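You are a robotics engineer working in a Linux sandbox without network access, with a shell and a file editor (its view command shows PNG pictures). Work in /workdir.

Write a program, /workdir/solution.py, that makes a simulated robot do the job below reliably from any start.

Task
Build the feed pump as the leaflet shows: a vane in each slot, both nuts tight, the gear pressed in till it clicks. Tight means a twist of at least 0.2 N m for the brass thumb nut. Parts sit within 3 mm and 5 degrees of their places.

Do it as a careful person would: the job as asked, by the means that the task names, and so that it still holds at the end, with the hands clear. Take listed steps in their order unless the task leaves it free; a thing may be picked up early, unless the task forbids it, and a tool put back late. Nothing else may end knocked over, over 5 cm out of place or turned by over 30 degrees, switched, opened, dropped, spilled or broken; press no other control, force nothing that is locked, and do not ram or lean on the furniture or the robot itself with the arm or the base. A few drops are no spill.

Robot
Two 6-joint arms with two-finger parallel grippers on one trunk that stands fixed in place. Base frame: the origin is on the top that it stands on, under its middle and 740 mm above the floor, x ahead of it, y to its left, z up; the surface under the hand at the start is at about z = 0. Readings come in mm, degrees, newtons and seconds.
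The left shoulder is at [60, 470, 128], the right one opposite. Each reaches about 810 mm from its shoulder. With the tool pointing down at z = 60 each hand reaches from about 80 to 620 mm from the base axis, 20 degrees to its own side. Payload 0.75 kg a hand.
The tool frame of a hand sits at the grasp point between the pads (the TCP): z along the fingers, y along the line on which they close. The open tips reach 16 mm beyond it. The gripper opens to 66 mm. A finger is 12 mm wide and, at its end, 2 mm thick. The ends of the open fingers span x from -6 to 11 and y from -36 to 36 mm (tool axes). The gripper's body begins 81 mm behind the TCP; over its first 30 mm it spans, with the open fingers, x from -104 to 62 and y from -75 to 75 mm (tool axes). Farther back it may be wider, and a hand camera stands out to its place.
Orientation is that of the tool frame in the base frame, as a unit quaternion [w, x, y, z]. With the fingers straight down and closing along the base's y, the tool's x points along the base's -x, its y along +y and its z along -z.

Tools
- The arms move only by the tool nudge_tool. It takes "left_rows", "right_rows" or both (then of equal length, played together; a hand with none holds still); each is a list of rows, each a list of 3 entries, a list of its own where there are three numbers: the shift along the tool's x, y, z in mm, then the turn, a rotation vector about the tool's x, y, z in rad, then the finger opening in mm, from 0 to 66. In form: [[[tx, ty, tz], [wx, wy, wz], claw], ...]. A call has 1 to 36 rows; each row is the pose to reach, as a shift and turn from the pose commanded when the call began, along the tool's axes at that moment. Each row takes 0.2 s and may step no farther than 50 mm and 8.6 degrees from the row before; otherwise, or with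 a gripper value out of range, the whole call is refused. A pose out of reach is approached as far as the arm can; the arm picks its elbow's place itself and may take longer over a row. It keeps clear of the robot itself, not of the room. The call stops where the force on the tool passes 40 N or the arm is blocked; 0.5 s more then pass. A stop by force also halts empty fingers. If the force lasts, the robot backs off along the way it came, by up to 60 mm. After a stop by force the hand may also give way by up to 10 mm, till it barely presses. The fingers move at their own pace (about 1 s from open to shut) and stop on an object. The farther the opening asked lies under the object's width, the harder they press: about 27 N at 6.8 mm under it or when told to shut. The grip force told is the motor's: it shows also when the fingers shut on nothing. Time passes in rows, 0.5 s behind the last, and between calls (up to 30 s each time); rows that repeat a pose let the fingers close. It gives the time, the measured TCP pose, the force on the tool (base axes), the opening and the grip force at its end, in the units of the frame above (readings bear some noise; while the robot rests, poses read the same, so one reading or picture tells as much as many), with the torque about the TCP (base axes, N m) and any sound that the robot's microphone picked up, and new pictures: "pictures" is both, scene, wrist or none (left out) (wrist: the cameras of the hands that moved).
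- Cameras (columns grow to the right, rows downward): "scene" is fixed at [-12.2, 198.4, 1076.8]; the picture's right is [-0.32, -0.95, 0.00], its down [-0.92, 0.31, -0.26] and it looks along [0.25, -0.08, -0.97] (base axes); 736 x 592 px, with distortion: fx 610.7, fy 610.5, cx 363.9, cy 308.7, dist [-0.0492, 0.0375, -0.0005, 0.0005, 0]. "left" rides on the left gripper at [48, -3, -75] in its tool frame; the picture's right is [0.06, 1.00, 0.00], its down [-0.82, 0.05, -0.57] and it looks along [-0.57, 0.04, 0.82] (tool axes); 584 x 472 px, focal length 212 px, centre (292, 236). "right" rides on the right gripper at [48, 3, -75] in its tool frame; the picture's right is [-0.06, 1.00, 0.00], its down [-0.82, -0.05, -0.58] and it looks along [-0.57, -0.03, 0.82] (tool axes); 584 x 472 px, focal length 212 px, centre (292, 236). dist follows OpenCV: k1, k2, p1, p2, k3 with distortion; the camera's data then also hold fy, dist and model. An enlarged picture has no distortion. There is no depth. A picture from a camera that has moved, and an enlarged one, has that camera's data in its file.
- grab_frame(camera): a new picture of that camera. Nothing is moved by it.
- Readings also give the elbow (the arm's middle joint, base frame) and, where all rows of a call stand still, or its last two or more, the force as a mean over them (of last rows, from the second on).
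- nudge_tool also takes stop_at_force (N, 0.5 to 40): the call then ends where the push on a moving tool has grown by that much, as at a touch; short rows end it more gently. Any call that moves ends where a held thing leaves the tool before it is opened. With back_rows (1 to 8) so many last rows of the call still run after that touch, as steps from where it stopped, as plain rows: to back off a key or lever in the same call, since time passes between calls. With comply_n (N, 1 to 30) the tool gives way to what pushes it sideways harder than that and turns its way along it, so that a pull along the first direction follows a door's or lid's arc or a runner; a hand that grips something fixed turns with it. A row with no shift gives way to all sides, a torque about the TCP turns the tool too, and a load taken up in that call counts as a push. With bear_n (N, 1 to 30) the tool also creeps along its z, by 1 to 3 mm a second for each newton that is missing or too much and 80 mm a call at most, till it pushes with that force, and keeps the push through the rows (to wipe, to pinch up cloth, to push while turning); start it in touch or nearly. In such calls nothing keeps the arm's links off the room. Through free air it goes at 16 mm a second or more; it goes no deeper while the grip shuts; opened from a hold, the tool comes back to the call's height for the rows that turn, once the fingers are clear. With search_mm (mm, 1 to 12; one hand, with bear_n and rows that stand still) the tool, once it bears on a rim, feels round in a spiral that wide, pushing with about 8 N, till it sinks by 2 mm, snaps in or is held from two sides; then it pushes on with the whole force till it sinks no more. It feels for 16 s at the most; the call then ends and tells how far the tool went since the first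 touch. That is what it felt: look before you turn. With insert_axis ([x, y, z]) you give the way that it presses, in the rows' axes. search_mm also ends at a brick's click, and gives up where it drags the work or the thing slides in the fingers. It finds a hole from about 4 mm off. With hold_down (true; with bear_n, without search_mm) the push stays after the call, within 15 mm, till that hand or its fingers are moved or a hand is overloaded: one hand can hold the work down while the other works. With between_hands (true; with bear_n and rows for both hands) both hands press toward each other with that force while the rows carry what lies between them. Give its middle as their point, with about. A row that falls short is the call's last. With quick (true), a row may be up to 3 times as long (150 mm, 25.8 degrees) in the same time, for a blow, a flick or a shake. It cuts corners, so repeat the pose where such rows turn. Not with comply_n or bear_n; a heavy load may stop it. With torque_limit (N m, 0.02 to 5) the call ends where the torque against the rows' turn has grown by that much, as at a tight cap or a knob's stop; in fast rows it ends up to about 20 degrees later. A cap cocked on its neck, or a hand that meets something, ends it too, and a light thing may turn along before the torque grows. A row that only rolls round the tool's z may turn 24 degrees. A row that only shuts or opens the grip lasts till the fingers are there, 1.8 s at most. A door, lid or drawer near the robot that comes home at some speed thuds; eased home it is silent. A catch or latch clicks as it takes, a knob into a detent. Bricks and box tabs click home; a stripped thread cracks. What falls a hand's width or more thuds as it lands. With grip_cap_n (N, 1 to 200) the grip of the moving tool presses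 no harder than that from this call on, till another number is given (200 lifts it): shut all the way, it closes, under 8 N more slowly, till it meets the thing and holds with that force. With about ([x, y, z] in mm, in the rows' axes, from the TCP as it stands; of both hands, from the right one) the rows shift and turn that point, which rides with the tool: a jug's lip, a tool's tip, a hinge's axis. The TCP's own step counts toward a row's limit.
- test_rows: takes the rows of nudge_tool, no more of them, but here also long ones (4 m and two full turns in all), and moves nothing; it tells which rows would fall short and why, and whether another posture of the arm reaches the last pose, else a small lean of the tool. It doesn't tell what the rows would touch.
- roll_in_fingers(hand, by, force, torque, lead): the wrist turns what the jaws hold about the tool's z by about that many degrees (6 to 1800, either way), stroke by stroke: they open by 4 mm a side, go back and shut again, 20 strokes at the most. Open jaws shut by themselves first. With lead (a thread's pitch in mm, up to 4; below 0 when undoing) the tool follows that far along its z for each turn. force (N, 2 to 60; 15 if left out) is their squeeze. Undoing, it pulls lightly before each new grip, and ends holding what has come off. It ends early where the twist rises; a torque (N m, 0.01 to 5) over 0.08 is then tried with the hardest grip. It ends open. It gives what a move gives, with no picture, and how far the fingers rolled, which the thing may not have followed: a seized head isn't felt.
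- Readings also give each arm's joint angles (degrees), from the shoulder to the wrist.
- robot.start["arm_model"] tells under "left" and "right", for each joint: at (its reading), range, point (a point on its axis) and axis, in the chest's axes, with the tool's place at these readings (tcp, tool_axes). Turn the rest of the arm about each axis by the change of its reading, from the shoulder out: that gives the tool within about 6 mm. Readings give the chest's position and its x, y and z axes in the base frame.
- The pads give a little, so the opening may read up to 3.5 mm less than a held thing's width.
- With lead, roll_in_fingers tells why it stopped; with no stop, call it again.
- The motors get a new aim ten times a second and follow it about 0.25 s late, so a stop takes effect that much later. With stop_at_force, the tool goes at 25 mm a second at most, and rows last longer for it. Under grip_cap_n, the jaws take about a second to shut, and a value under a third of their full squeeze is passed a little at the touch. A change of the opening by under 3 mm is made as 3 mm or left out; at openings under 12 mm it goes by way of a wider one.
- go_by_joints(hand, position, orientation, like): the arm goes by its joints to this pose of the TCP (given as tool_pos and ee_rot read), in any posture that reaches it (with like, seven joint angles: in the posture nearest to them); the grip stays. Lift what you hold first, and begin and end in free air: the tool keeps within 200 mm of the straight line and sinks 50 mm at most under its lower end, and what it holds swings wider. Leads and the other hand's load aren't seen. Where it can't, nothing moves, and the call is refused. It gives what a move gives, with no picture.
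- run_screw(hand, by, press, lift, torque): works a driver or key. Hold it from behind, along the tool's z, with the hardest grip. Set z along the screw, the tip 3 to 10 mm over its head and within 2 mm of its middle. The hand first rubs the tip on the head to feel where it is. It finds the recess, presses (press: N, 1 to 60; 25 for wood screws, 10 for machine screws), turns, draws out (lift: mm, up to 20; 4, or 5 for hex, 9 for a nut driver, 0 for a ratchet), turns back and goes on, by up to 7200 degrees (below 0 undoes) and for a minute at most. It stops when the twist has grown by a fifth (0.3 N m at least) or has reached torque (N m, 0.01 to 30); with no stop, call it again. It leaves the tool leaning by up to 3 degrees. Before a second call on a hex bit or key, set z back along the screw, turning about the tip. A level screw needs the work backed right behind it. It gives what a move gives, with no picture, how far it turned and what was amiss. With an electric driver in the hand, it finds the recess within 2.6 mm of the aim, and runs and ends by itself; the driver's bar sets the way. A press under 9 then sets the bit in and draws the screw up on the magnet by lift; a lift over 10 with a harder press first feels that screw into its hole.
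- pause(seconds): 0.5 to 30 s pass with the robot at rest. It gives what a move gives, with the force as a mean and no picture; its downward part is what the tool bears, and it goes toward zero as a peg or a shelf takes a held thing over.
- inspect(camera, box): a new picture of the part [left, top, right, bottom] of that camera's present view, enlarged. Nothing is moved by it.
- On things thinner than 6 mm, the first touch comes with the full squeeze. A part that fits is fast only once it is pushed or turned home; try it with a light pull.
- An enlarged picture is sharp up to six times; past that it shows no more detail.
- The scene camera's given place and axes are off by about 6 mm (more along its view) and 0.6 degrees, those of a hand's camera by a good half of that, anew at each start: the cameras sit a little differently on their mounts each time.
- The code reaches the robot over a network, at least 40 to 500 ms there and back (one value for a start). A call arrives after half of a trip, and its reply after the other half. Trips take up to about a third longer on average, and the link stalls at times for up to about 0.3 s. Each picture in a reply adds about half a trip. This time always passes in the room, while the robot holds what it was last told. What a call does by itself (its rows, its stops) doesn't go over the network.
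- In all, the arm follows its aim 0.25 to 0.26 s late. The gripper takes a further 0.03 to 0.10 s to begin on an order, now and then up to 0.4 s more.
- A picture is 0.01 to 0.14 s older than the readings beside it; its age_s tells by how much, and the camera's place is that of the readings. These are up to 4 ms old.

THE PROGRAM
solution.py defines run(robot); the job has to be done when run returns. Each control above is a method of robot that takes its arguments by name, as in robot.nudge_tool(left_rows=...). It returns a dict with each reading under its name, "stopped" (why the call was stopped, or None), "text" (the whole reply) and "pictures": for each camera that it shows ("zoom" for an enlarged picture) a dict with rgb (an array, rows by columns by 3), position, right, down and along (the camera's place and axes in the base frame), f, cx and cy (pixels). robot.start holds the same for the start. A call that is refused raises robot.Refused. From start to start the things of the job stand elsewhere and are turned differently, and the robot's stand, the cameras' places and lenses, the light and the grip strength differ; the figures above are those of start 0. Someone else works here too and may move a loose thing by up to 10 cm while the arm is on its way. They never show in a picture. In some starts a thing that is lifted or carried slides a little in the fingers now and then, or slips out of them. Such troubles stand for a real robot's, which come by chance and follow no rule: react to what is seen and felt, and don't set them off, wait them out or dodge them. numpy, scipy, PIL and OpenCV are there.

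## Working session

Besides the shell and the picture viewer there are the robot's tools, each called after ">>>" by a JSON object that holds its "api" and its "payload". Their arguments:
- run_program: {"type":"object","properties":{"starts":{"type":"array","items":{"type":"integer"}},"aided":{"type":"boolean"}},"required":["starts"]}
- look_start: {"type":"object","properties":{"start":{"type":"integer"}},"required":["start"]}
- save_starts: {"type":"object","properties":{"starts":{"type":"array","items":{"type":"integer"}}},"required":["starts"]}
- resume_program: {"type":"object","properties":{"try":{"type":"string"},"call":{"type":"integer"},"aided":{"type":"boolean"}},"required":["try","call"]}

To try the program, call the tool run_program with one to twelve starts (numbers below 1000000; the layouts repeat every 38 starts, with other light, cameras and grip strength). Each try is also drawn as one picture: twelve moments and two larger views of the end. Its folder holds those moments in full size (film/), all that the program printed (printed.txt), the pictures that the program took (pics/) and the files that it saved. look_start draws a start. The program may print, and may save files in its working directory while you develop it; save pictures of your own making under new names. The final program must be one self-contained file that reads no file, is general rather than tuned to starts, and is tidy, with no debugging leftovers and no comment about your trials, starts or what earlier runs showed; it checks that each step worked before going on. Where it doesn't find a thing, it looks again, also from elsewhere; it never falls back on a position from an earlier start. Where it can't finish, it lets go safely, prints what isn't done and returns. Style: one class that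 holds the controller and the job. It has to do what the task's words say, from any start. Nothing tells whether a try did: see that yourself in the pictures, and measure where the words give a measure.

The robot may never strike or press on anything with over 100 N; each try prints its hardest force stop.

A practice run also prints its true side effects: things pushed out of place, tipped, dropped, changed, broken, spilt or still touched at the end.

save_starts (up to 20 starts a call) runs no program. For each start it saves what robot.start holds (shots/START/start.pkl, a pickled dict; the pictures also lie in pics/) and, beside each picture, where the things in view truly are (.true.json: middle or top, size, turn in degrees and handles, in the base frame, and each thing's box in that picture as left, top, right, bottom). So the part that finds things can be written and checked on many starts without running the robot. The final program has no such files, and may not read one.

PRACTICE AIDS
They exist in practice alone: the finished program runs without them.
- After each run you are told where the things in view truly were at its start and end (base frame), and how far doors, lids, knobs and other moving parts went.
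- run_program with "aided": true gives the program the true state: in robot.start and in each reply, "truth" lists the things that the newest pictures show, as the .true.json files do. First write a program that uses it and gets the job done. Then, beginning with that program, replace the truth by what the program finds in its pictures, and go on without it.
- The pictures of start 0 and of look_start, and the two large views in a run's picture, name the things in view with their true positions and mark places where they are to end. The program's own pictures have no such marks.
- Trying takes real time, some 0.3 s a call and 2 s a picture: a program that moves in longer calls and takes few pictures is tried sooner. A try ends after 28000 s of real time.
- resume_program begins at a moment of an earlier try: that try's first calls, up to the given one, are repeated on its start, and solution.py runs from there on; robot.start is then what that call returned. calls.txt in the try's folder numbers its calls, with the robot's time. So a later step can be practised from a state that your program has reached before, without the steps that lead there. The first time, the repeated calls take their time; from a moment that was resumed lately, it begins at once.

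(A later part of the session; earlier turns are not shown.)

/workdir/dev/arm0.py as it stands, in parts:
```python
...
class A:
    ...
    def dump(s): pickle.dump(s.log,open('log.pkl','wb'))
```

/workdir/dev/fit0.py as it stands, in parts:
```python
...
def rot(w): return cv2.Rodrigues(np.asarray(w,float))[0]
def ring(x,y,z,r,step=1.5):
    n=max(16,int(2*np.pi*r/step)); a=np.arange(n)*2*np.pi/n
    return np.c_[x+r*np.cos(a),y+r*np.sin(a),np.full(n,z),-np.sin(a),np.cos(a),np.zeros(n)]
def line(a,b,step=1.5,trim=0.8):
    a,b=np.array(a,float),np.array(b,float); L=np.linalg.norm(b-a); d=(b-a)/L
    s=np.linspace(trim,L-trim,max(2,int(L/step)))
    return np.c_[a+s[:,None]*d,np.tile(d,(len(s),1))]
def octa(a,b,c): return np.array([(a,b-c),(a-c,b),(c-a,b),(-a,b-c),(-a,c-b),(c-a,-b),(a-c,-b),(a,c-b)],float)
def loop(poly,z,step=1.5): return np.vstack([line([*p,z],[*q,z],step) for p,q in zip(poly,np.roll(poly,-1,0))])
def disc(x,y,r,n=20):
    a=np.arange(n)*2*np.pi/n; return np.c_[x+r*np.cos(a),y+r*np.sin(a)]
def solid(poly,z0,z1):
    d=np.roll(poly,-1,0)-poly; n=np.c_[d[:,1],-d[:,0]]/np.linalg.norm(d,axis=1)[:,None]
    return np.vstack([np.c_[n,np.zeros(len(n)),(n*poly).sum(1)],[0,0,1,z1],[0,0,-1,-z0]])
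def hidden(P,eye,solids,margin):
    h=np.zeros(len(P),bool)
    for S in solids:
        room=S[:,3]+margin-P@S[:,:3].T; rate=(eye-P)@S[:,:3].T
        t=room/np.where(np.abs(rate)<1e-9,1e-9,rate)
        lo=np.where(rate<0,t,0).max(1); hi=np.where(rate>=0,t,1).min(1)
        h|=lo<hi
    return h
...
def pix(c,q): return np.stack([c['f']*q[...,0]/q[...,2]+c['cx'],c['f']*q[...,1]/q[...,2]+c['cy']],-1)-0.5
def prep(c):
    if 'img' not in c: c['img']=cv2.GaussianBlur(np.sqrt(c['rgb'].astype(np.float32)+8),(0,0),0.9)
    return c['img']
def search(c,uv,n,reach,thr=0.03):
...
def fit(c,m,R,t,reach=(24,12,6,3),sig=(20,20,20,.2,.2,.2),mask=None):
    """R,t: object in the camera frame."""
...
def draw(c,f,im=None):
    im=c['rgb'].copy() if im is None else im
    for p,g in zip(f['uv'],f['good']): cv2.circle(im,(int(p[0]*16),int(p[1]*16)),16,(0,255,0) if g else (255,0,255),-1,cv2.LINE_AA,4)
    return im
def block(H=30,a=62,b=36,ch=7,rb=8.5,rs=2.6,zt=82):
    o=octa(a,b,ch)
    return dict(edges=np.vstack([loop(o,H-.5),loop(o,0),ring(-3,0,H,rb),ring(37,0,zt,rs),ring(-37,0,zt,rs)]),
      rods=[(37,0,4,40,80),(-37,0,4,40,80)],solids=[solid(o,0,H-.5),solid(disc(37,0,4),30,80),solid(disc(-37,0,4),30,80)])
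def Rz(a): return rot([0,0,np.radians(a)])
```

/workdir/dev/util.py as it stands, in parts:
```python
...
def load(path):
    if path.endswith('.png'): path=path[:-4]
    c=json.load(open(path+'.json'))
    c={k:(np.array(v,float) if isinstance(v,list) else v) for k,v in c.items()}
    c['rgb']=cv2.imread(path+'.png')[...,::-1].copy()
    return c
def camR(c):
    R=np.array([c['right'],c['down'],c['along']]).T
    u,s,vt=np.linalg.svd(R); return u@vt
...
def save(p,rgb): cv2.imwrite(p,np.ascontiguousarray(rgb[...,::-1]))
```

>>> {"api": "run_program", "payload": {"starts": [1,11,30,37], "aided": true}}

```text
start 1: the program ran to its end; ended at 157 s after 65 calls; force stops 0; side effects: none; picture: runs/010_start1/film.png
truly, at the start (base frame, mm): feed pump block middle [300.0, 100.0, 41.0], turned -90.0 degrees; bronze wear plate middle [393.0, 257.0, 15.0], turned -91.0 degrees; pump liner middle [248.0, 299.0, 10.0], turned -87.0 degrees; pump rotor middle [437.0, 132.0, 20.0], turned 56.0 degrees; pump vane middle [434.0, -129.0, 10.0], turned -114.0 degrees; pump vane middle [163.0, -78.0, 10.0], turned -10.0 degrees; pump vane middle [215.0, 9.0, 10.0], turned 50.0 degrees; pump vane middle [48.0, 54.0, 10.0], turned -28.0 degrees; pump cover middle [139.0, 159.0, 5.0], turned 141.0 degrees; brass thumb nut middle [408.0, 3.0, 8.0], turned -41.0 degrees; brass thumb nut middle [233.0, -48.0, 8.0], turned -77.0 degrees; drive gear middle [381.0, 64.0, 21.0], turned -170.0 degrees; shaft rack middle [370.0, -100.0, 13.0], turned -90.0 degrees; vane rack middle [290.0, -100.0, 6.0], turned -90.0 degrees; plate rest middle [393.0, 257.0, 6.0], turned -91.0 degrees; leaflet middle [597.0, 129.0, 133.0], turned -86.0 degrees
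truly, at the end (base frame, mm): feed pump block middle [300.0, 100.0, 41.0], turned -90.0 degrees; bronze wear plate middle [393.0, 257.0, 15.0], turned -91.0 degrees; pump liner middle [248.0, 299.0, 10.0], turned -87.0 degrees; pump rotor middle [437.0, 132.0, 20.0], turned 56.0 degrees; pump vane middle [434.0, -129.0, 10.0], turned -114.0 degrees; pump vane middle [163.0, -78.0, 10.0], turned -10.0 degrees; pump vane middle [215.0, 9.0, 10.0], turned 50.0 degrees; pump vane middle [48.0, 54.0, 10.0], turned -28.0 degrees; pump cover middle [139.0, 159.0, 5.0], turned 141.0 degrees; brass thumb nut middle [408.0, 3.0, 8.0], turned -41.0 degrees; brass thumb nut middle [233.0, -48.0, 8.0], turned -77.0 degrees; drive gear middle [381.0, 64.0, 21.0], turned -170.0 degrees; scrap tray middle [275.0, -515.0, 13.0], turned -90.0 degrees; plate rest middle [393.0, 257.0, 6.0], turned -91.0 degrees; vane rack middle [290.0, -100.0, 6.0], turned -90.0 degrees; shaft rack middle [370.0, -100.0, 13.0], turned -90.0 degrees

start 11: the program ran to its end; ended at 163 s after 65 calls; force stops 0; side effects: none; picture: runs/010_start11/film.png
truly, at the start (base frame, mm): feed pump block middle [319.0, 36.0, 41.0], turned -81.0 degrees; bronze wear plate middle [304.0, 255.0, 15.0], turned -109.0 degrees; pump liner middle [152.0, 22.0, 10.0], turned -68.0 degrees; pump rotor middle [467.0, -203.0, 20.0], turned 20.0 degrees; pump vane middle [167.0, -131.0, 10.0], turned 105.0 degrees; pump vane middle [437.0, -70.0, 10.0], turned 52.0 degrees; pump vane middle [392.0, -27.0, 10.0], turned 53.0 degrees; pump vane middle [226.0, -216.0, 10.0], turned 37.0 degrees; pump cover middle [117.0, 238.0, 5.0], turned 109.0 degrees; brass thumb nut middle [202.0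, 141.0, 8.0], turned 111.0 degrees; brass thumb nut middle [57.0, -86.0, 8.0], turned -130.0 degrees; drive gear middle [388.0, -327.0, 21.0], turned -177.0 degrees; shaft rack middle [370.0, -150.0, 13.0], turned -90.0 degrees; vane rack middle [290.0, -150.0, 6.0], turned -90.0 degrees; plate rest middle [304.0, 255.0, 6.0], turned -109.0 degrees; leaflet middle [594.0, 58.0, 133.0], turned -92.0 degrees
truly, at the end (base frame, mm): feed pump block middle [319.0, 36.0, 41.0], turned -81.0 degrees; bronze wear plate middle [304.0, 255.0, 15.0], turned -109.0 degrees; pump liner middle [152.0, 22.0, 10.0], turned -68.0 degrees; pump rotor middle [467.0, -203.0, 20.0], turned 20.0 degrees; pump vane middle [167.0, -131.0, 10.0], turned 105.0 degrees; pump vane middle [437.0, -70.0, 10.0], turned 52.0 degrees; pump vane middle [392.0, -27.0, 10.0], turned 53.0 degrees; pump vane middle [226.0, -216.0, 10.0], turned 37.0 degrees; pump cover middle [117.0, 238.0, 5.0], turned 109.0 degrees; brass thumb nut middle [202.0, 141.0, 8.0], turned 111.0 degrees; brass thumb nut middle [57.0, -86.0, 8.0], turned -130.0 degrees; drive gear middle [388.0, -327.0, 21.0], turned -177.0 degrees; plate rest middle [304.0, 255.0, 6.0], turned -109.0 degrees; scrap tray middle [275.0, -565.0, 13.0], turned -90.0 degrees; vane rack middle [290.0, -150.0, 6.0], turned -90.0 degrees; shaft rack middle [370.0, -150.0, 13.0], turned -90.0 degrees

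start 30: the program ran to its end; ended at 170 s after 65 calls; force stops 0; side effects: none; picture: runs/010_start30/film.png
truly, at the start (base frame, mm): feed pump block middle [300.0, 50.0, 41.0], turned -90.0 degrees; bronze wear plate middle [454.0, 262.0, 15.0], turned -103.0 degrees; pump liner middle [286.0, 343.0, 10.0], turned 110.0 degrees; pump rotor middle [121.0, 43.0, 20.0], turned -89.0 degrees; pump vane middle [262.0, 168.0, 10.0], turned -57.0 degrees; pump vane middle [222.0, 85.0, 10.0], turned 169.0 degrees; pump vane middle [122.0, -43.0, 10.0], turned -64.0 degrees; pump vane middle [424.0, 98.0, 10.0], turned -61.0 degrees; pump cover middle [207.0, 197.0, 5.0], turned -88.0 degrees; brass thumb nut middle [160.0, -44.0, 8.0], turned -151.0 degrees; brass thumb nut middle [406.0, -252.0, 8.0], turned -81.0 degrees; drive gear middle [388.0, -19.0, 21.0], turned 2.0 degrees; plate rest middle [454.0, 262.0, 6.0], turned -103.0 degrees; shaft rack middle [370.0, -150.0, 13.0], turned -90.0 degrees; vane rack middle [290.0, -150.0, 6.0], turned -90.0 degrees; leaflet middle [594.0, -66.0, 133.0], turned -100.0 degrees
truly, at the end (base frame, mm): feed pump block middle [300.0, 50.0, 41.0], turned -90.0 degrees; bronze wear plate middle [454.0, 262.0, 15.0], turned -103.0 degrees; pump liner middle [286.0, 343.0, 10.0], turned 110.0 degrees; pump rotor middle [121.0, 43.0, 20.0], turned -89.0 degrees; pump vane middle [262.0, 168.0, 10.0], turned -57.0 degrees; pump vane middle [222.0, 85.0, 10.0], turned 169.0 degrees; pump vane middle [122.0, -43.0, 10.0], turned -64.0 degrees; pump vane middle [424.0, 98.0, 10.0], turned -61.0 degrees; pump cover middle [207.0, 197.0, 5.0], turned -88.0 degrees; brass thumb nut middle [160.0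, -44.0, 8.0], turned -151.0 degrees; brass thumb nut middle [406.0, -252.0, 8.0], turned -81.0 degrees; drive gear middle [388.0, -19.0, 21.0], turned 2.0 degrees; scrap tray middle [275.0, -565.0, 13.0], turned -90.0 degrees; plate rest middle [454.0, 262.0, 6.0], turned -103.0 degrees; vane rack middle [290.0, -150.0, 6.0], turned -90.0 degrees; shaft rack middle [370.0, -150.0, 13.0], turned -90.0 degrees

start 37: the program ran to its end; ended at 177 s after 65 calls; force stops 0; side effects: none; picture: runs/010_start37/film.png
truly, at the start (base frame, mm): feed pump block middle [286.0, 94.0, 41.0], turned -87.0 degrees; bronze wear plate middle [389.0, 160.0, 15.0], turned -112.0 degrees; pump liner middle [320.0, 370.0, 10.0], turned -103.0 degrees; pump rotor middle [158.0, -12.0, 20.0], turned -9.0 degrees; pump vane middle [157.0, -249.0, 10.0], turned 8.0 degrees; pump vane middle [419.0, 50.0, 10.0], turned 108.0 degrees; pump vane middle [232.0, -109.0, 10.0], turned -56.0 degrees; pump vane middle [187.0, -174.0, 10.0], turned -167.0 degrees; pump cover middle [191.0, 326.0, 5.0], turned 126.0 degrees; brass thumb nut middle [367.0, -19.0, 8.0], turned 106.0 degrees; brass thumb nut middle [153.0, 158.0, 8.0], turned 73.0 degrees; drive gear middle [446.0, -238.0, 21.0], turned -66.0 degrees; plate rest middle [389.0, 160.0, 6.0], turned -112.0 degrees; shaft rack middle [370.0, -150.0, 13.0], turned -90.0 degrees; vane rack middle [290.0, -150.0, 6.0], turned -90.0 degrees; leaflet middle [594.0, 25.0, 133.0], turned -94.0 degrees
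truly, at the end (base frame, mm): feed pump block middle [286.0, 94.0, 41.0], turned -87.0 degrees; bronze wear plate middle [389.0, 160.0, 15.0], turned -112.0 degrees; pump liner middle [320.0, 370.0, 10.0], turned -103.0 degrees; pump rotor middle [158.0, -12.0, 20.0], turned -9.0 degrees; pump vane middle [157.0, -249.0, 10.0], turned 8.0 degrees; pump vane middle [419.0, 50.0, 10.0], turned 108.0 degrees; pump vane middle [232.0, -109.0, 10.0], turned -56.0 degrees; pump vane middle [187.0, -174.0, 10.0], turned -167.0 degrees; pump cover middle [191.0, 326.0, 5.0], turned 126.0 degrees; brass thumb nut middle [367.0, -19.0, 8.0], turned 106.0 degrees; brass thumb nut middle [153.0, 158.0, 8.0], turned 73.0 degrees; drive gear middle [446.0, -238.0, 21.0], turned -66.0 degrees; scrap tray middle [275.0, -565.0, 13.0], turned -90.0 degrees; vane rack middle [290.0, -150.0, 6.0], turned -90.0 degrees; shaft rack middle [370.0, -150.0, 13.0], turned -90.0 degrees; plate rest middle [389.0, 160.0, 6.0], turned -112.0 degrees
```

```bash
cd /workdir; d=$(ls -d runs/*|tail -1); ls $d; python3 - <<'E'
import pickle,glob,cv2,numpy as np
D=pickle.load(open(sorted(glob.glob('/workdir/runs/010*/data.pkl'))[0],'rb'))
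F=[d for d in D['data'] if d['tag']=='finger']
print([d['r'][d['h']+'_gripper_width'] for d in F])
ims=[(255*(d['pic']['rgb']/255.)**.5).astype(np.uint8)[...,::-1] for d in F]
cv2.imwrite('/tmp/a.png',np.vstack([np.hstack(ims[:3]),np.hstack([ims[3],ims[4],ims[7]])]))
E
```

```text
calls.txt
data.pkl
film
film.png
pics
printed.txt
solution.py
[65.9, 40.0, 20.0, 8.0, 65.9, 40.0, 20.0, 8.0]
```

View /tmp/a.png

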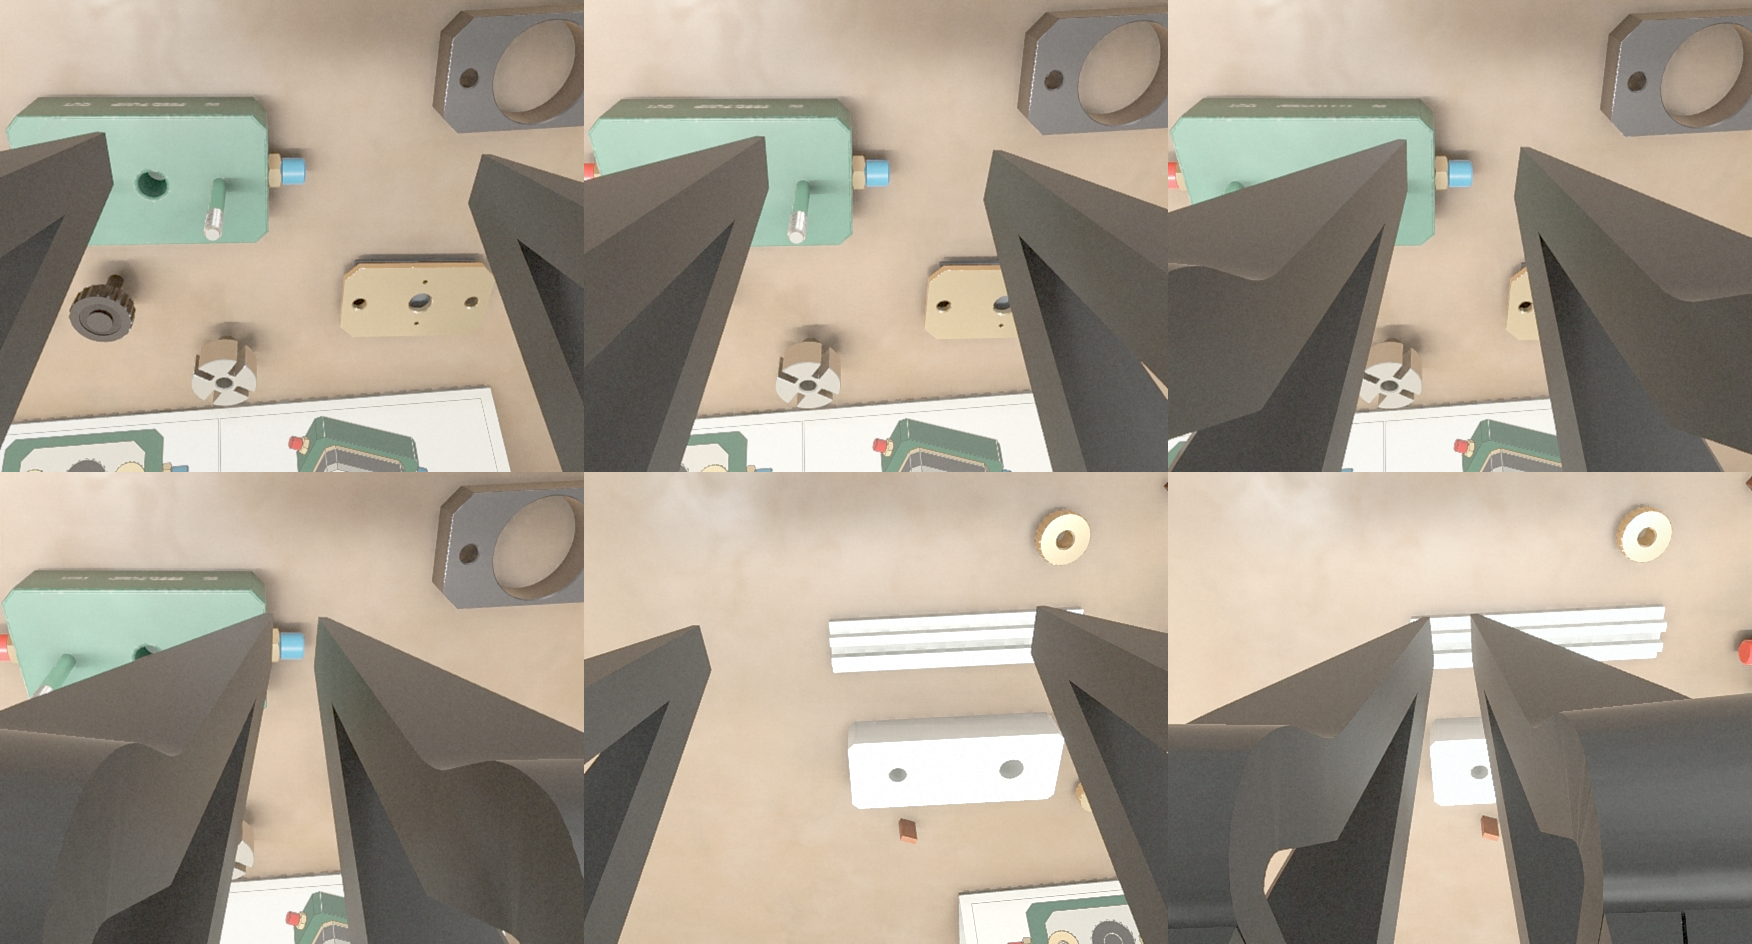

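```bash
cd /workdir; cat >> dev/fit0.py <<'E'
def optimise(fun,x,sig,pics,reaches,verbose=False):
    """fun(x)->list of (N,6) camera-frame edge samples, one per picture."""
    x0=x.copy(); x=x.copy()
    for rc in reaches:
        Es=fun(x); S=[]
        for c,E in zip(pics,Es):
            uv=pix(c,E[:,:3]); d=pix(c,E[:,:3]+.1*E[:,3:])-uv; n=np.c_[-d[:,1],d[:,0]]/np.linalg.norm(d,axis=1)[:,None]
            H_,W_=c['rgb'].shape[:2]; ok=(uv[:,0]>4)&(uv[:,0]<W_-5)&(uv[:,1]>4)&(uv[:,1]<H_-5)
            off,st=search(c,uv,n,rc,0.08); S.append((uv,n,off,st*ok[:,None]))
        def cur(x): return np.concatenate([((pix(c,E[:,:3])-s[0])*s[1]).sum(1) for c,E,s in zip(pics,fun(x),S)])
        off=np.vstack([s[2] for s in S]); st=np.vstack([s[3] for s in S])
        c0=cur(x); Jm=np.array([(cur(x+1e-3*e)-c0)/1e-3 for e in np.eye(len(x))]).T; dx=np.zeros(len(x))
        for it in range(8):
            cu=c0+Jm@dx; s=max(.8,rc*.6*.75**it); w=st*np.exp(-.5*((off-cu[:,None])/s)**2); k=w.argmax(1)
            res=off[np.arange(len(k)),k]-cu; wt=w.max(1)/(w.max(1)+.1)/(4*s*s)
            dx+=np.linalg.solve(Jm.T@(Jm*wt[:,None])+np.diag(1/sig**2),Jm.T@(wt*res)+(x0-x-dx)/sig**2)
        x=x+dx; g=(np.abs(res)<1.5)&(w.max(1)>.05)
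        if verbose: print(rc,g.mean().round(2),res[g].std().round(2))
    return x
E
cat > /tmp/m.py <<'E'
import sys,glob,time,pickle; sys.path.insert(0,'/workdir/dev')
from util import *; from fit0 import *; from arm0 import q2R
np.set_printoptions(suppress=True,linewidth=200,precision=2)
F=[]
for i,f in enumerate(sorted(glob.glob('/workdir/runs/010*/data.pkl'))):
    D=pickle.load(open(f,'rb'))
    for h in('left','right'):
        M=[]
        for d in D['data']:
            if d['h']==h:
                Rt=q2R(d['r'][h+'_ee_rot']); M.append(np.r_[Rt.T@(d['pic']['position']-d['r'][h+'_tool_pos']),Rot.from_matrix(Rt.T@camR(d['pic'])).as_rotvec()])
        m=np.mean(M,0); print(h,m[:3],np.round(m[3:],4).tolist(),np.std(M,0)*[1,1,1,57,57,57])
        for d in D['data']:
            if d['h']==h and d['tag']=='finger': F.append((2*i+(h=='right'),m,d['r'][h+'_gripper_width'],d['pic']))
k,m,w,c=F[0]
def back(uv,y):
    d=rot(m[3:])@[(uv[0]-c['cx'])/c['f'],(uv[1]-c['cy'])/c['f'],1]; return m[:3]+d*(y-m[1])/d[1]
for uv,y in[((104,131),-33),((112,184),-33),((0,425),-33),((483,154),33),((469,203),33),((570,471),33),((63,215),-33),((517,238),33)]: print(back(uv,y))
pickle.dump(F,open('/tmp/F.pkl','wb'))
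E
python3 /tmp/m.py
```

```text
left [ 48.39  -2.39 -74.14] [-0.489, -0.4614, 1.4579] [0.46 0.57 0.21 0.07 0.08 0.04]
right [ 47.72   2.95 -74.22] [-0.4675, -0.4975, 1.5731] [0.19 0.19 0.16 0.07 0.09 0.05]
left [ 47.6   -3.21 -74.3 ] [-0.4899, -0.4614, 1.4592] [0.23 0.47 0.16 0.05 0.05 0.04]
right [ 48.22   2.77 -74.33] [-0.4691, -0.4976, 1.574] [0.2  0.18 0.15 0.06 0.06 0.04]
left [ 47.34  -2.79 -74.22] [-0.4897, -0.4614, 1.46] [0.39 0.59 0.19 0.04 0.05 0.06]
right [ 48.06   2.71 -74.27] [-0.4685, -0.4982, 1.5748] [0.27 0.22 0.16 0.05 0.05 0.04]
left [ 47.35  -2.49 -74.16] [-0.4895, -0.4609, 1.4585] [0.55 0.48 0.22 0.05 0.06 0.05]
right [ 47.92   2.62 -74.17] [-0.4685, -0.4969, 1.5732] [0.25 0.15 0.15 0.06 0.07 0.04]
[ 12.93 -33.    11.92]
[  2.74 -33.    11.85]
[ -3.64 -33.   -36.42]
[13.56 33.   10.04]
[ 3.92 33.    9.89]
[ -4.06  33.   -39.32]
[  8.81 -33.    -9.83]
[  9.32  33.   -10.36]
```

```bash
cd /workdir; cat > /tmp/m.py <<'E'
import sys,glob,time,pickle; sys.path.insert(0,'/workdir/dev')
from util import *; from fit0 import *; from arm0 import q2R
np.set_printoptions(suppress=True,linewidth=200,precision=2)
for i,f in enumerate(sorted(glob.glob('/workdir/runs/010*/data.pkl'))):
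    D=pickle.load(open(f,'rb'))
    for h in('left','right'):
        A=[];b=[]
        for d in D['data']:
            if d['h']==h and d['tag']=='pose':
                Rt=q2R(d['r'][h+'_ee_rot']); A.append(np.c_[Rt,np.eye(3)]); b.append(d['pic']['position']-d['r'][h+'_tool_pos'])
        A=np.vstack(A);b=np.concatenate(b); x=np.linalg.lstsq(A,b,rcond=None)[0]; print(h,x,(A@x-b).std())
F=pickle.load(open('/tmp/F.pkl','rb'))
MP={0:[47.7,-2.7,-74.2],1:[47.9,2.7,-74.2]}; MR={0:[-0.4895,-0.4613,1.459],1:[-0.4684,-0.4975,1.5738]}
def fingers(g,w):
    out=[]
    for s in(-1,1):
        y=lambda v:s*(w/2+v)
        A=np.array([g[0],y(g[2]),g[1]]); B=np.array([g[3],y(g[2]),g[4]]); C=np.array([g[5],y(g[2]+g[6]),-30]); A2=np.array([g[0],y(g[2]+g[7]),g[1]]); Dd=np.array([g[8],y(g[9]),-10])
        for a,b,n in((A,B,10),(B,C,25),(A2,Dd,16)):
            d=(b-a)/np.linalg.norm(b-a); out.append(np.c_[a+np.linspace(.08,.92,n)[:,None]*(b-a),np.tile(d,(n,1))])
    return np.vstack(out)
def cam(E,k,m): 
    R=rot(m[3:])@rot(MR[k%2]); return np.c_[(E[:,:3]-MP[k%2]-m[:3])@R,E[:,3:]@R]
g=np.array([13,11,0,3.3,11,-2.5,0,1.5,18,12.])
# coarse mounts from the dark silhouette
ms=[]
for k in range(8):
    best=None; sub=[f for f in F if f[0]==k]
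    G=[]
    for _,_,w,c in sub:
        im=cv2.GaussianBlur(np.sqrt(c['rgb'].max(2).astype(np.float32)),(0,0),3); G.append((cv2.Sobel(im,-1,1,0),cv2.Sobel(im,-1,0,1)))
    for dx in np.arange(-6,16,1.):
      for dy in np.arange(-8,9,1.):
        for dz in np.arange(-14,9,2.):
            m=np.r_[dx,dy,dz,0,0,0]; sc=0
            for (_,_,w,c),(gx,gy) in list(zip(sub,G))[::2]:
                E=cam(fingers(g,w) if dx==-6 else c.setdefault('E',fingers(g,w)),k,m); uv=pix(c,E[:,:3]); d=pix(c,E[:,:3]+.1*E[:,3:])-uv; d/=np.linalg.norm(d,axis=1)[:,None]
                u=np.clip(uv[:,0],0,583).astype(int);v=np.clip(uv[:,1],0,471).astype(int); sc+=np.abs(gx[v,u]*d[:,1]-gy[v,u]*d[:,0]).sum()
            if best is None or sc>best[0]: best=(sc,m)
    ms.append(best[1]); print(k,best[1])
x=np.r_[g,np.ravel(ms)]
fun=lambda x:[cam(fingers(x[:10],w),k,x[10+6*k:16+6*k]) for k,_,w,c in F]
sig=np.r_[np.full(10,5.),np.tile([3,3,3,.006,.006,.006],8)]
x=optimise(fun,x,sig,[f[3] for f in F],(20,12,8,5,3,3),True)
print(x[:10]); M=x[10:].reshape(8,6)*[1,1,1,57.3,57.3,57.3]; print(M,M.mean(0))
ims=[]
for (k,_,w,c),E in list(zip(F,fun(x)))[8:14]:
    ims.append(draw(c,dict(uv=pix(c,E[:,:3]),good=np.ones(len(E)))))
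save('/tmp/a.png',np.vstack([np.hstack(ims[:3]),np.hstack(ims[3:])])[::1,::1])
E
time python3 /tmp/m.py
```

```text
left [ 47.94  -2.92 -74.47  -0.66   0.76  -0.35] 0.1674046817922744
right [ 47.9    2.91 -74.86   0.27   0.11  -0.64] 0.14576470880482975
left [ 47.98  -2.95 -74.39   0.58  -0.38  -0.12] 0.1430622055977826
right [ 48.05   2.79 -74.46  -0.17  -0.03  -0.16] 0.15236540677758612
left [ 47.98  -2.91 -74.67   0.92   0.12  -0.42] 0.1567588135064354
right [ 47.94   3.   -74.96  -0.04  -0.37  -0.72] 0.14947062137479972
left [ 47.93  -2.86 -74.7    0.84   0.52  -0.57] 0.1437061952285959
right [ 47.95   2.83 -74.95   0.16  -0.27  -0.76] 0.1489849516350247
0 [ 2.  0. -2.  0.  0.  0.]
1 [  6.   2. -12.   0.   0.   0.]
2 [ 5. -2. -6.  0.  0.  0.]
3 [1. 2. 0. 0. 0. 0.]
4 [ 6.  0. -8.  0.  0.  0.]
5 [ 6.  0. -4.  0.  0.  0.]
6 [ 3.  3. -4.  0.  0.  0.]
7 [ 5.  0. -4.  0.  0.  0.]
20 0.99 0.33
12 0.99 0.29
8 0.99 0.28
5 0.99 0.27
3 0.99 0.27
3 0.99 0.27
[ 14.1   10.5   -0.06   4.18  10.61 -10.58   4.11   1.84  18.16  10.88]
[[  1.75  -0.23  -0.54  -0.06   0.04   0.03]
 [  5.74   2.15 -10.38   0.26   0.01   0.08]
 [  5.17  -3.19  -6.66  -0.34  -0.04  -0.25]
 [  1.97   1.67  -1.54  -0.18  -0.1    0.37]
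 [  6.7   -0.98  -8.84  -0.27  -0.24  -0.17]
 [  6.79   0.67  -5.5    0.55   0.12  -0.27]
 [  2.8    2.8   -2.79  -0.18   0.18  -0.27]
 [  5.22   0.81  -4.48   0.2    0.04   0.11]] [ 4.52  0.46 -5.09 -0.    0.   -0.05]
real	0m15.510s
user	0m16.189s
sys	0m0.143s
```

```bash
cd /workdir; cat > dev/mod0.py <<'E'
from fit0 import *
O=octa(48,28,9)
def slab(h,holes,step=1.5):
    E=[loop(O,h,step),loop(O,0,step)]+[ring(x,y,z,r,step*.7) for x,y,z,r in holes]
    return dict(edges=np.vstack(E),solids=[solid(O,0,h)])
def rotor():
    E=[ring(0,0,39,6.1,1)]; r=ring(0,0,38.7,20.85,1); E.append(r[np.abs(r[:,:2]).min(1)>4])
    for k in range(4):
        R=Rz(90*k)
        for a,b in(((9.5,3.2),(20.5,3.2)),((9.5,-3.2),(20.5,-3.2)),((8.1,-2.6),(8.1,2.6))): E.append(line(R@[*a,39],R@[*b,39],1,.4))
    return dict(edges=np.vstack(E),solids=[solid(disc(0,0,21),20,38.7)],rods=[(0,0,21,21,38)])
def box(a,b,h):
    p=np.array([(a,b),(-a,b),(-a,-b),(a,-b)],float)
    return dict(edges=np.vstack([loop(p,h),loop(p,0)]+[line([*q,0],[*q,h]) for q in p]),solids=[solid(p,0,h)])
M={'feed pump block':block(),
 'bronze wear plate':slab(5,[(37,0,5,5.2),(-37,0,5,5.2),(-3,0,5,8.2),(-3,17,5,1.8),(-3,-17,5,1.8)]),
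 'pump liner':slab(20,[(37,0,19.2,4.5),(-37,0,19.2,4.5),(0,0,19,24.3)]),
 'pump cover':slab(10,[(37,0,10,5.3),(-37,0,10,5.3),(-3,0,10,6.3)]),
 'pump rotor':rotor(),'pump vane':box(5.9,2.4,19),
 'brass thumb nut':dict(edges=np.vstack([ring(0,0,15,12.3,1),ring(0,0,15,5,1)]),solids=[]),
 'drive gear':dict(edges=np.vstack([ring(0,0,41,16.9,1),ring(0,0,41,11.8,1)]),solids=[])}
E
cat > /tmp/m.py <<'E'
import sys,glob,time,pickle; sys.path.insert(0,'/workdir/dev')
from util import *; from mod0 import *
np.set_printoptions(suppress=True,linewidth=200,precision=2)
def fixed(f):
    c=load(f); Rc=Rot.from_rotvec(np.radians([3.8,2.4,-2.3])).as_matrix()@camR(c)
    c['right'],c['down'],c['along']=Rc.T; c['position']=c['position']+[10,3,-4]; return c
d='/workdir/runs/009_start1/pics/'
ims=[]
for f,n,cen,yaw,rings in [('020','pump liner',(248,299,0),-87,[(37,0,20,7),(0,0,20,27)]),('022','pump liner',(248,299,0),-87,[(-37,0,20,7),(0,0,20,27)]),('027','bronze wear plate',(393,257,12),-91,[(-37,0,5,7),(-3,0,5,10),(-3,17,5,4)]),('029','bronze wear plate',(393,257,12),-91,[(-3,0,5,10)]),('036','pump cover',(139,159,0),141,[(37,0,10,7),(-3,0,10,8)]),('008','pump rotor',(437,132,0),56,[(0,0,39,8),(0,0,39,23)]),('043','brass thumb nut',(233,-48,0),0,[(0,0,15,14)]),('015','drive gear',(381,64,0),0,[(0,0,41,19)])]:
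    c=fixed(d+f+'_zoom'); Rc=camR(c); best=None
    for dx in range(-12,13,6):
        for dy in range(-12,13,6):
            r=fit(c,M[n],Rc.T@Rz(yaw),Rc.T@(np.array(cen)+[dx,dy,0]-c['position']),(40,20,10,5,3),(10,10,4,.02,.02,.1)); r['q']=r['score']-r['rms']*.3
            if best is None or r['q']>best['q']: best=r
    r=best; Ro=Rc@r['R']; print(f,n,round(r['score'],2),round(r['rms'],2),Rc@r['t']+c['position']-cen,'tilt',np.degrees(Ro[:2,2]))
    ims.append(draw(c,r)[::1,::1])
    for x,y,z,rm in rings:
        a=np.radians(np.arange(0,360,2.)); rr=np.arange(max(1,rm-6 if rm>15 else 1),rm,0.05)
        P=np.stack([x+rr[None]*np.cos(a)[:,None],y+rr[None]*np.sin(a)[:,None],np.full((180,len(rr)),z)],-1)
        uv=pix(c,P@r['R'].T+r['t']).astype(np.float32); im=cv2.remap(prep(c),uv[...,0],uv[...,1],cv2.INTER_CUBIC)
        g=np.sqrt(np.linalg.norm(np.gradient(im,axis=1),axis=2)).mean(0)
        print('    ring',x,y,[(round(rr[i],2),round(float(g[i]),2)) for i in range(2,len(g)-2) if g[i]==g[max(0,i-5):i+6].max() and g[i]>.6*g.max()])
save('/tmp/a.png',cv2.resize(np.vstack([np.hstack([cv2.resize(i,(584,472)) for i in ims[:4]]),np.hstack([cv2.resize(i,(584,472)) for i in ims[4:]])]),None,fx=.8,fy=.8,interpolation=cv2.INTER_AREA))
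E
time python3 /tmp/m.py 2>&1 | sed 's/np.float64//g'
```

```text
020 pump liner 0.99 0.37 [ 1.94 -2.11 -1.67] tilt [-1.31 -0.77]
    ring 37 0 [((4.95), 0.66)]
    ring 0 0 [((25.5), 0.51)]
022 pump liner 0.93 0.4 [ 0.85 -4.05 -1.14] tilt [ 0.19 -1.01]
    ring -37 0 [((4.55), 0.48)]
    ring 0 0 [((24.85), 0.39), ((25.7), 0.35)]
027 bronze wear plate 0.98 0.31 [ 2.51  0.59 -1.33] tilt [-1.07 -1.85]
    ring -37 0 [((4.35), 0.52), ((5.25), 0.46)]
    ring -3 0 [((7.45), 0.49), ((8.2), 0.56)]
    ring -3 17 [((1.75), 0.61)]
029 bronze wear plate 0.79 0.53 [ 2.16 -0.88 -0.26] tilt [-1.13 -1.84]
    ring -3 0 [((7.35), 0.63), ((8.25), 0.42)]
036 pump cover 0.87 0.48 [ -8.76 -10.72   0.44] tilt [2.28 1.53]
    ring 37 0 [((4.5), 0.64)]
    ring -3 0 [((5.55), 0.59)]
008 pump rotor 0.92 0.63 [ 0.97 -2.45  0.98] tilt [-1.25 -0.79]
    ring 0 0 [((5.2), 0.48), ((6.15), 0.53)]
    ring 0 0 [((20.35), 0.59), ((20.8), 0.59)]
043 brass thumb nut 0.99 0.34 [-6.36 -8.92  0.56] tilt [1.23 0.2 ]
    ring 0 0 [((3.9), 0.57), ((5.0), 0.84), ((12.3), 0.83)]
015 drive gear 0.99 0.54 [-1.74 -4.73  0.  ] tilt [-0.41 -0.58]
    ring 0 0 [((16.85), 0.96)]
real	0m3.380s
user	0m3.465s
sys	0m0.060s
```

View /tmp/a.png

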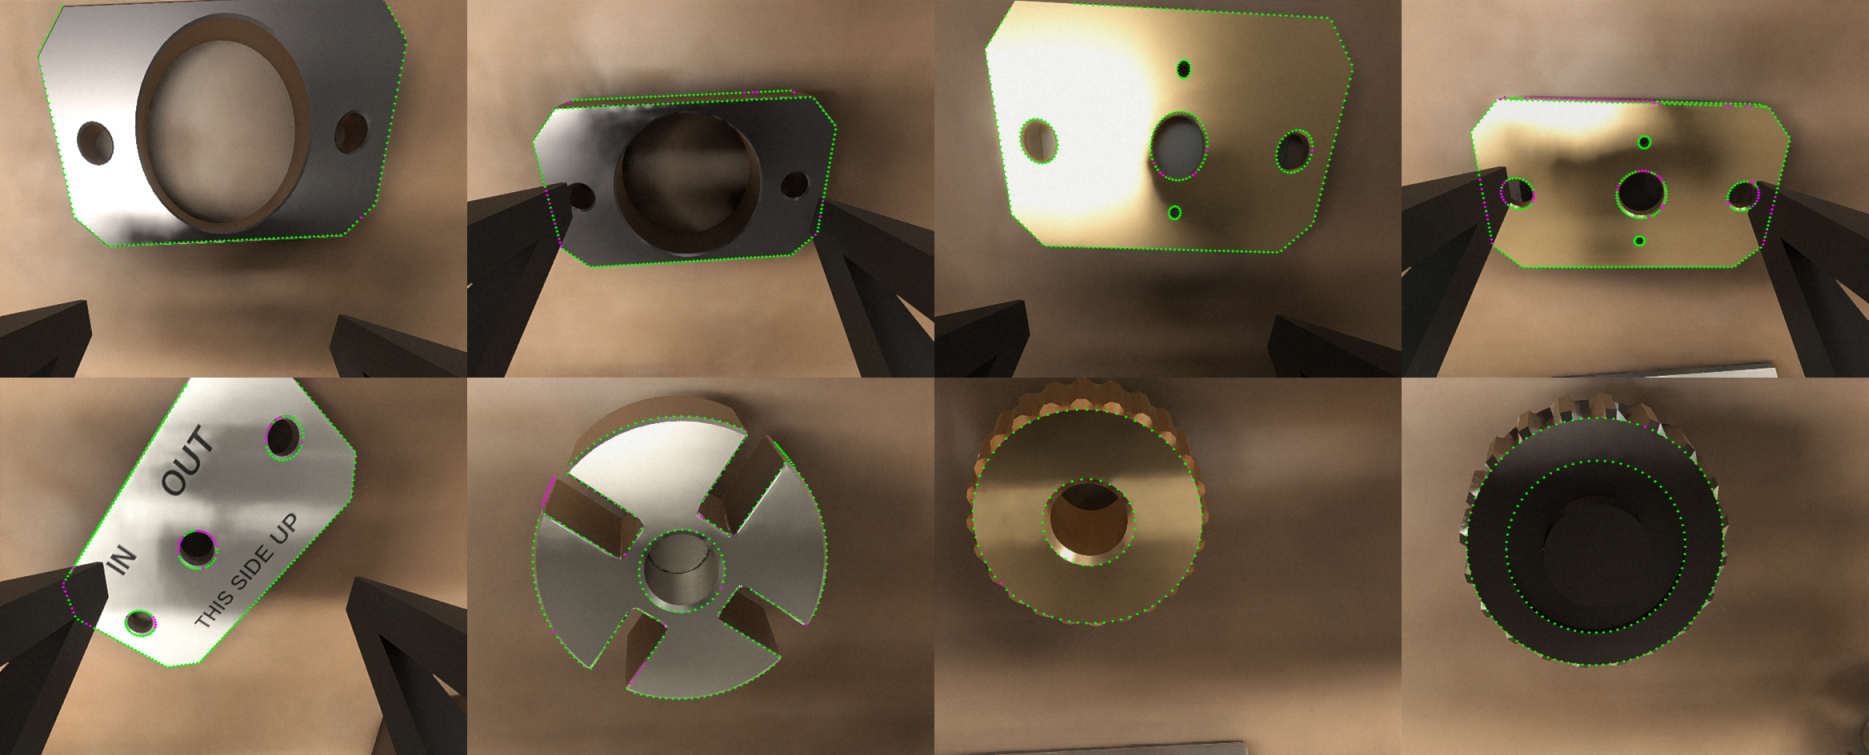

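```bash
cd /workdir; cat > /tmp/m.py <<'E'
import sys,glob,time,pickle; sys.path.insert(0,'/workdir/dev')
from util import *; from mod0 import *; from kin import *; from arm0 import q2R
np.set_printoptions(suppress=True,linewidth=200,precision=2)
M['pump liner']=slab(20,[(37,0,20,4.9),(-37,0,20,4.9),(0,0,20,25.3)])
out=[]
for i,f in enumerate(sorted(glob.glob('/workdir/runs/010*/data.pkl'))):
    D=pickle.load(open(f,'rb')); E=[];S=[]
    for t in D['start']['truth']:
        if t['name'] in M and 'vane' not in t['name']:
            R=Rz(t['yaw']); p=np.r_[t['centre'][:2],t['foot_top_z'][0]]; m=M[t['name']]; e=m['edges'][::2]
            E.append(np.c_[e[:,:3]@R.T+p,e[:,3:]@R.T])
            for s in m['solids']: n=s[:,:3]@R.T; S.append(np.c_[n,s[:,3]+n@p])
    for h in('left','right'):
        last=None; sy=1 if h=='left' else -1
        for d in D['data']:
            if d['h']!=h or d['tag']!='pose': continue
            c=d['pic']; Rc=camR(c); o=c['position']
            m=dict(edges=np.vstack(E)-np.r_[o,0,0,0],solids=[np.c_[s[:,:3],s[:,3]-s[:,:3]@o] for s in S])
            def mask(q):
                uv=pix(c,q); u=np.abs(uv[:,0]-292); return (q[:,2]>40)&(q[:,2]<450)&~((u>60)&(uv[:,1]>170+.25*(u-80)))
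            # coarse search on a gradient picture
            P=m['edges']; P=P[~hidden(P[:,:3],np.zeros(3),m['solids'],-.4)][::2]
            im=cv2.GaussianBlur(prep(c),(0,0),1.2); gx=cv2.Sobel(im,-1,1,0); gy=cv2.Sobel(im,-1,0,1)
            A=(gx*gx-gy*gy).sum(2);B=(2*gx*gy).sum(2); N=np.hypot(A,B)+4; A=cv2.GaussianBlur(A/N,(0,0),1.5);B=cv2.GaussianBlur(B/N,(0,0),1.5)
            rng=np.random.default_rng(0); cand=[]
            mu=np.zeros(6) if last is None else last; sd=np.array([7,7,5,.05,.05,.04]) if last is None else np.array([5,5,3,.022,.022,.015])
            for rnd in range(4):
              X=mu+rng.normal(size=(1500 if rnd==0 else 400,6))*sd if rnd==0 else np.array([cand[j][1] for j in rng.integers(0,20,400)])+rng.normal(size=(400,6))*sd*.25/rnd
              for x in X:
                R=rot(x[3:])@Rc; q=(P[:,:3]-x[:3])@R; ok=mask(q); uv=pix(c,q); ok&=(uv>2).all(1)&(uv[:,0]<580)&(uv[:,1]<468)
                dd=pix(c,q[ok]+.1*P[ok,3:]@R)-uv[ok]; a=2*np.arctan2(dd[:,1],dd[:,0]); u=uv[ok].round().astype(int)
                cand.append((-(A[u[:,1],u[:,0]]*np.cos(a)+B[u[:,1],u[:,0]]*np.sin(a)).sum(),x))
              cand.sort(key=lambda z:-z[0]); cand=cand[:40]
            best=None
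            for _,x in cand[:40:8]:
                R=(rot(x[3:])@Rc).T
                try: r=fit(c,m,R,-R@x[:3],(6,4,3,2),(10,10,10,.05,.05,.05),mask)
                except Exception as e: continue
                r['q']=r['score']-.5*r['rms']
                if best is None or r['q']>best['q']: best=r
            if best is None: continue
            r=best; Rt=r['R'].T; pt=o-Rt@r['t']; x=np.r_[pt-o,Rot.from_matrix(Rt@Rc.T).as_rotvec()]
            if r['q']>.6 and r['n']>150: last=x
            out.append(dict(i=i,h=h,r=d['r'],Rc=Rc,pc=o,Rt=Rt,pt=pt,q=r['q'],n=r['n'],start={k:v for k,v in D['start'].items() if k!='pictures'}))
        print(i,h,np.array([o['q'] for o in out[-22:]]))
pickle.dump(out,open('/tmp/cams.pkl','wb'))
E
time python3 /tmp/m.py 2>&1 | tail -20
```

```text
0 left [0.71 0.59 0.54 0.5  0.59 0.54 0.55 0.62 0.57 0.65 0.57 0.51 0.55 0.62 0.63 0.69 0.65 0.57 0.56 0.6  0.64 0.53]
0 right [0.63 0.52 0.59 0.68 0.58 0.61 0.59 0.57 0.54 0.58 0.54 0.6  0.56 0.53 0.68 0.59 0.53 0.66 0.63 0.57 0.64 0.59]
1 left [0.67 0.64 0.58 0.68 0.58 0.63 0.65 0.55 0.61 0.68 0.59 0.6  0.53 0.5  0.5  0.88 0.56 0.57 0.71 0.56 0.68 0.69]
1 right [0.61 0.68 0.65 0.65 0.62 0.64 0.67 0.65 0.66 0.63 0.67 0.73 0.68 0.65 0.52 0.57 0.71 0.68 0.63 0.67 0.64 0.62]
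2 left [0.67 0.53 0.55 0.64 0.61 0.56 0.48 0.59 0.51 0.68 0.57 0.55 0.51 0.64 0.49 0.49 0.54 0.55 0.65 0.54 0.65 0.56]
2 right [0.38 0.57 0.62 0.69 0.52 0.61 0.56 0.62 0.6  0.69 0.57 0.61 0.52 0.66 0.55 0.52 0.63 0.66 0.65 0.55 0.55 0.53]
3 left [0.47 0.59 0.56 0.55 0.6  0.55 0.6  0.6  0.55 0.48 0.64 0.53 0.51 0.57 0.47 0.59 0.55 0.54 0.66 0.58 0.63 0.63]
3 right [0.57 0.52 0.7  0.73 0.6  0.67 0.57 0.53 0.57 0.59 0.55 0.45 0.57 0.57 0.5  0.64 0.62 0.45 0.56 0.56 0.57 0.45]
real	1m9.035s
user	1m8.984s
sys	0m0.180s
```

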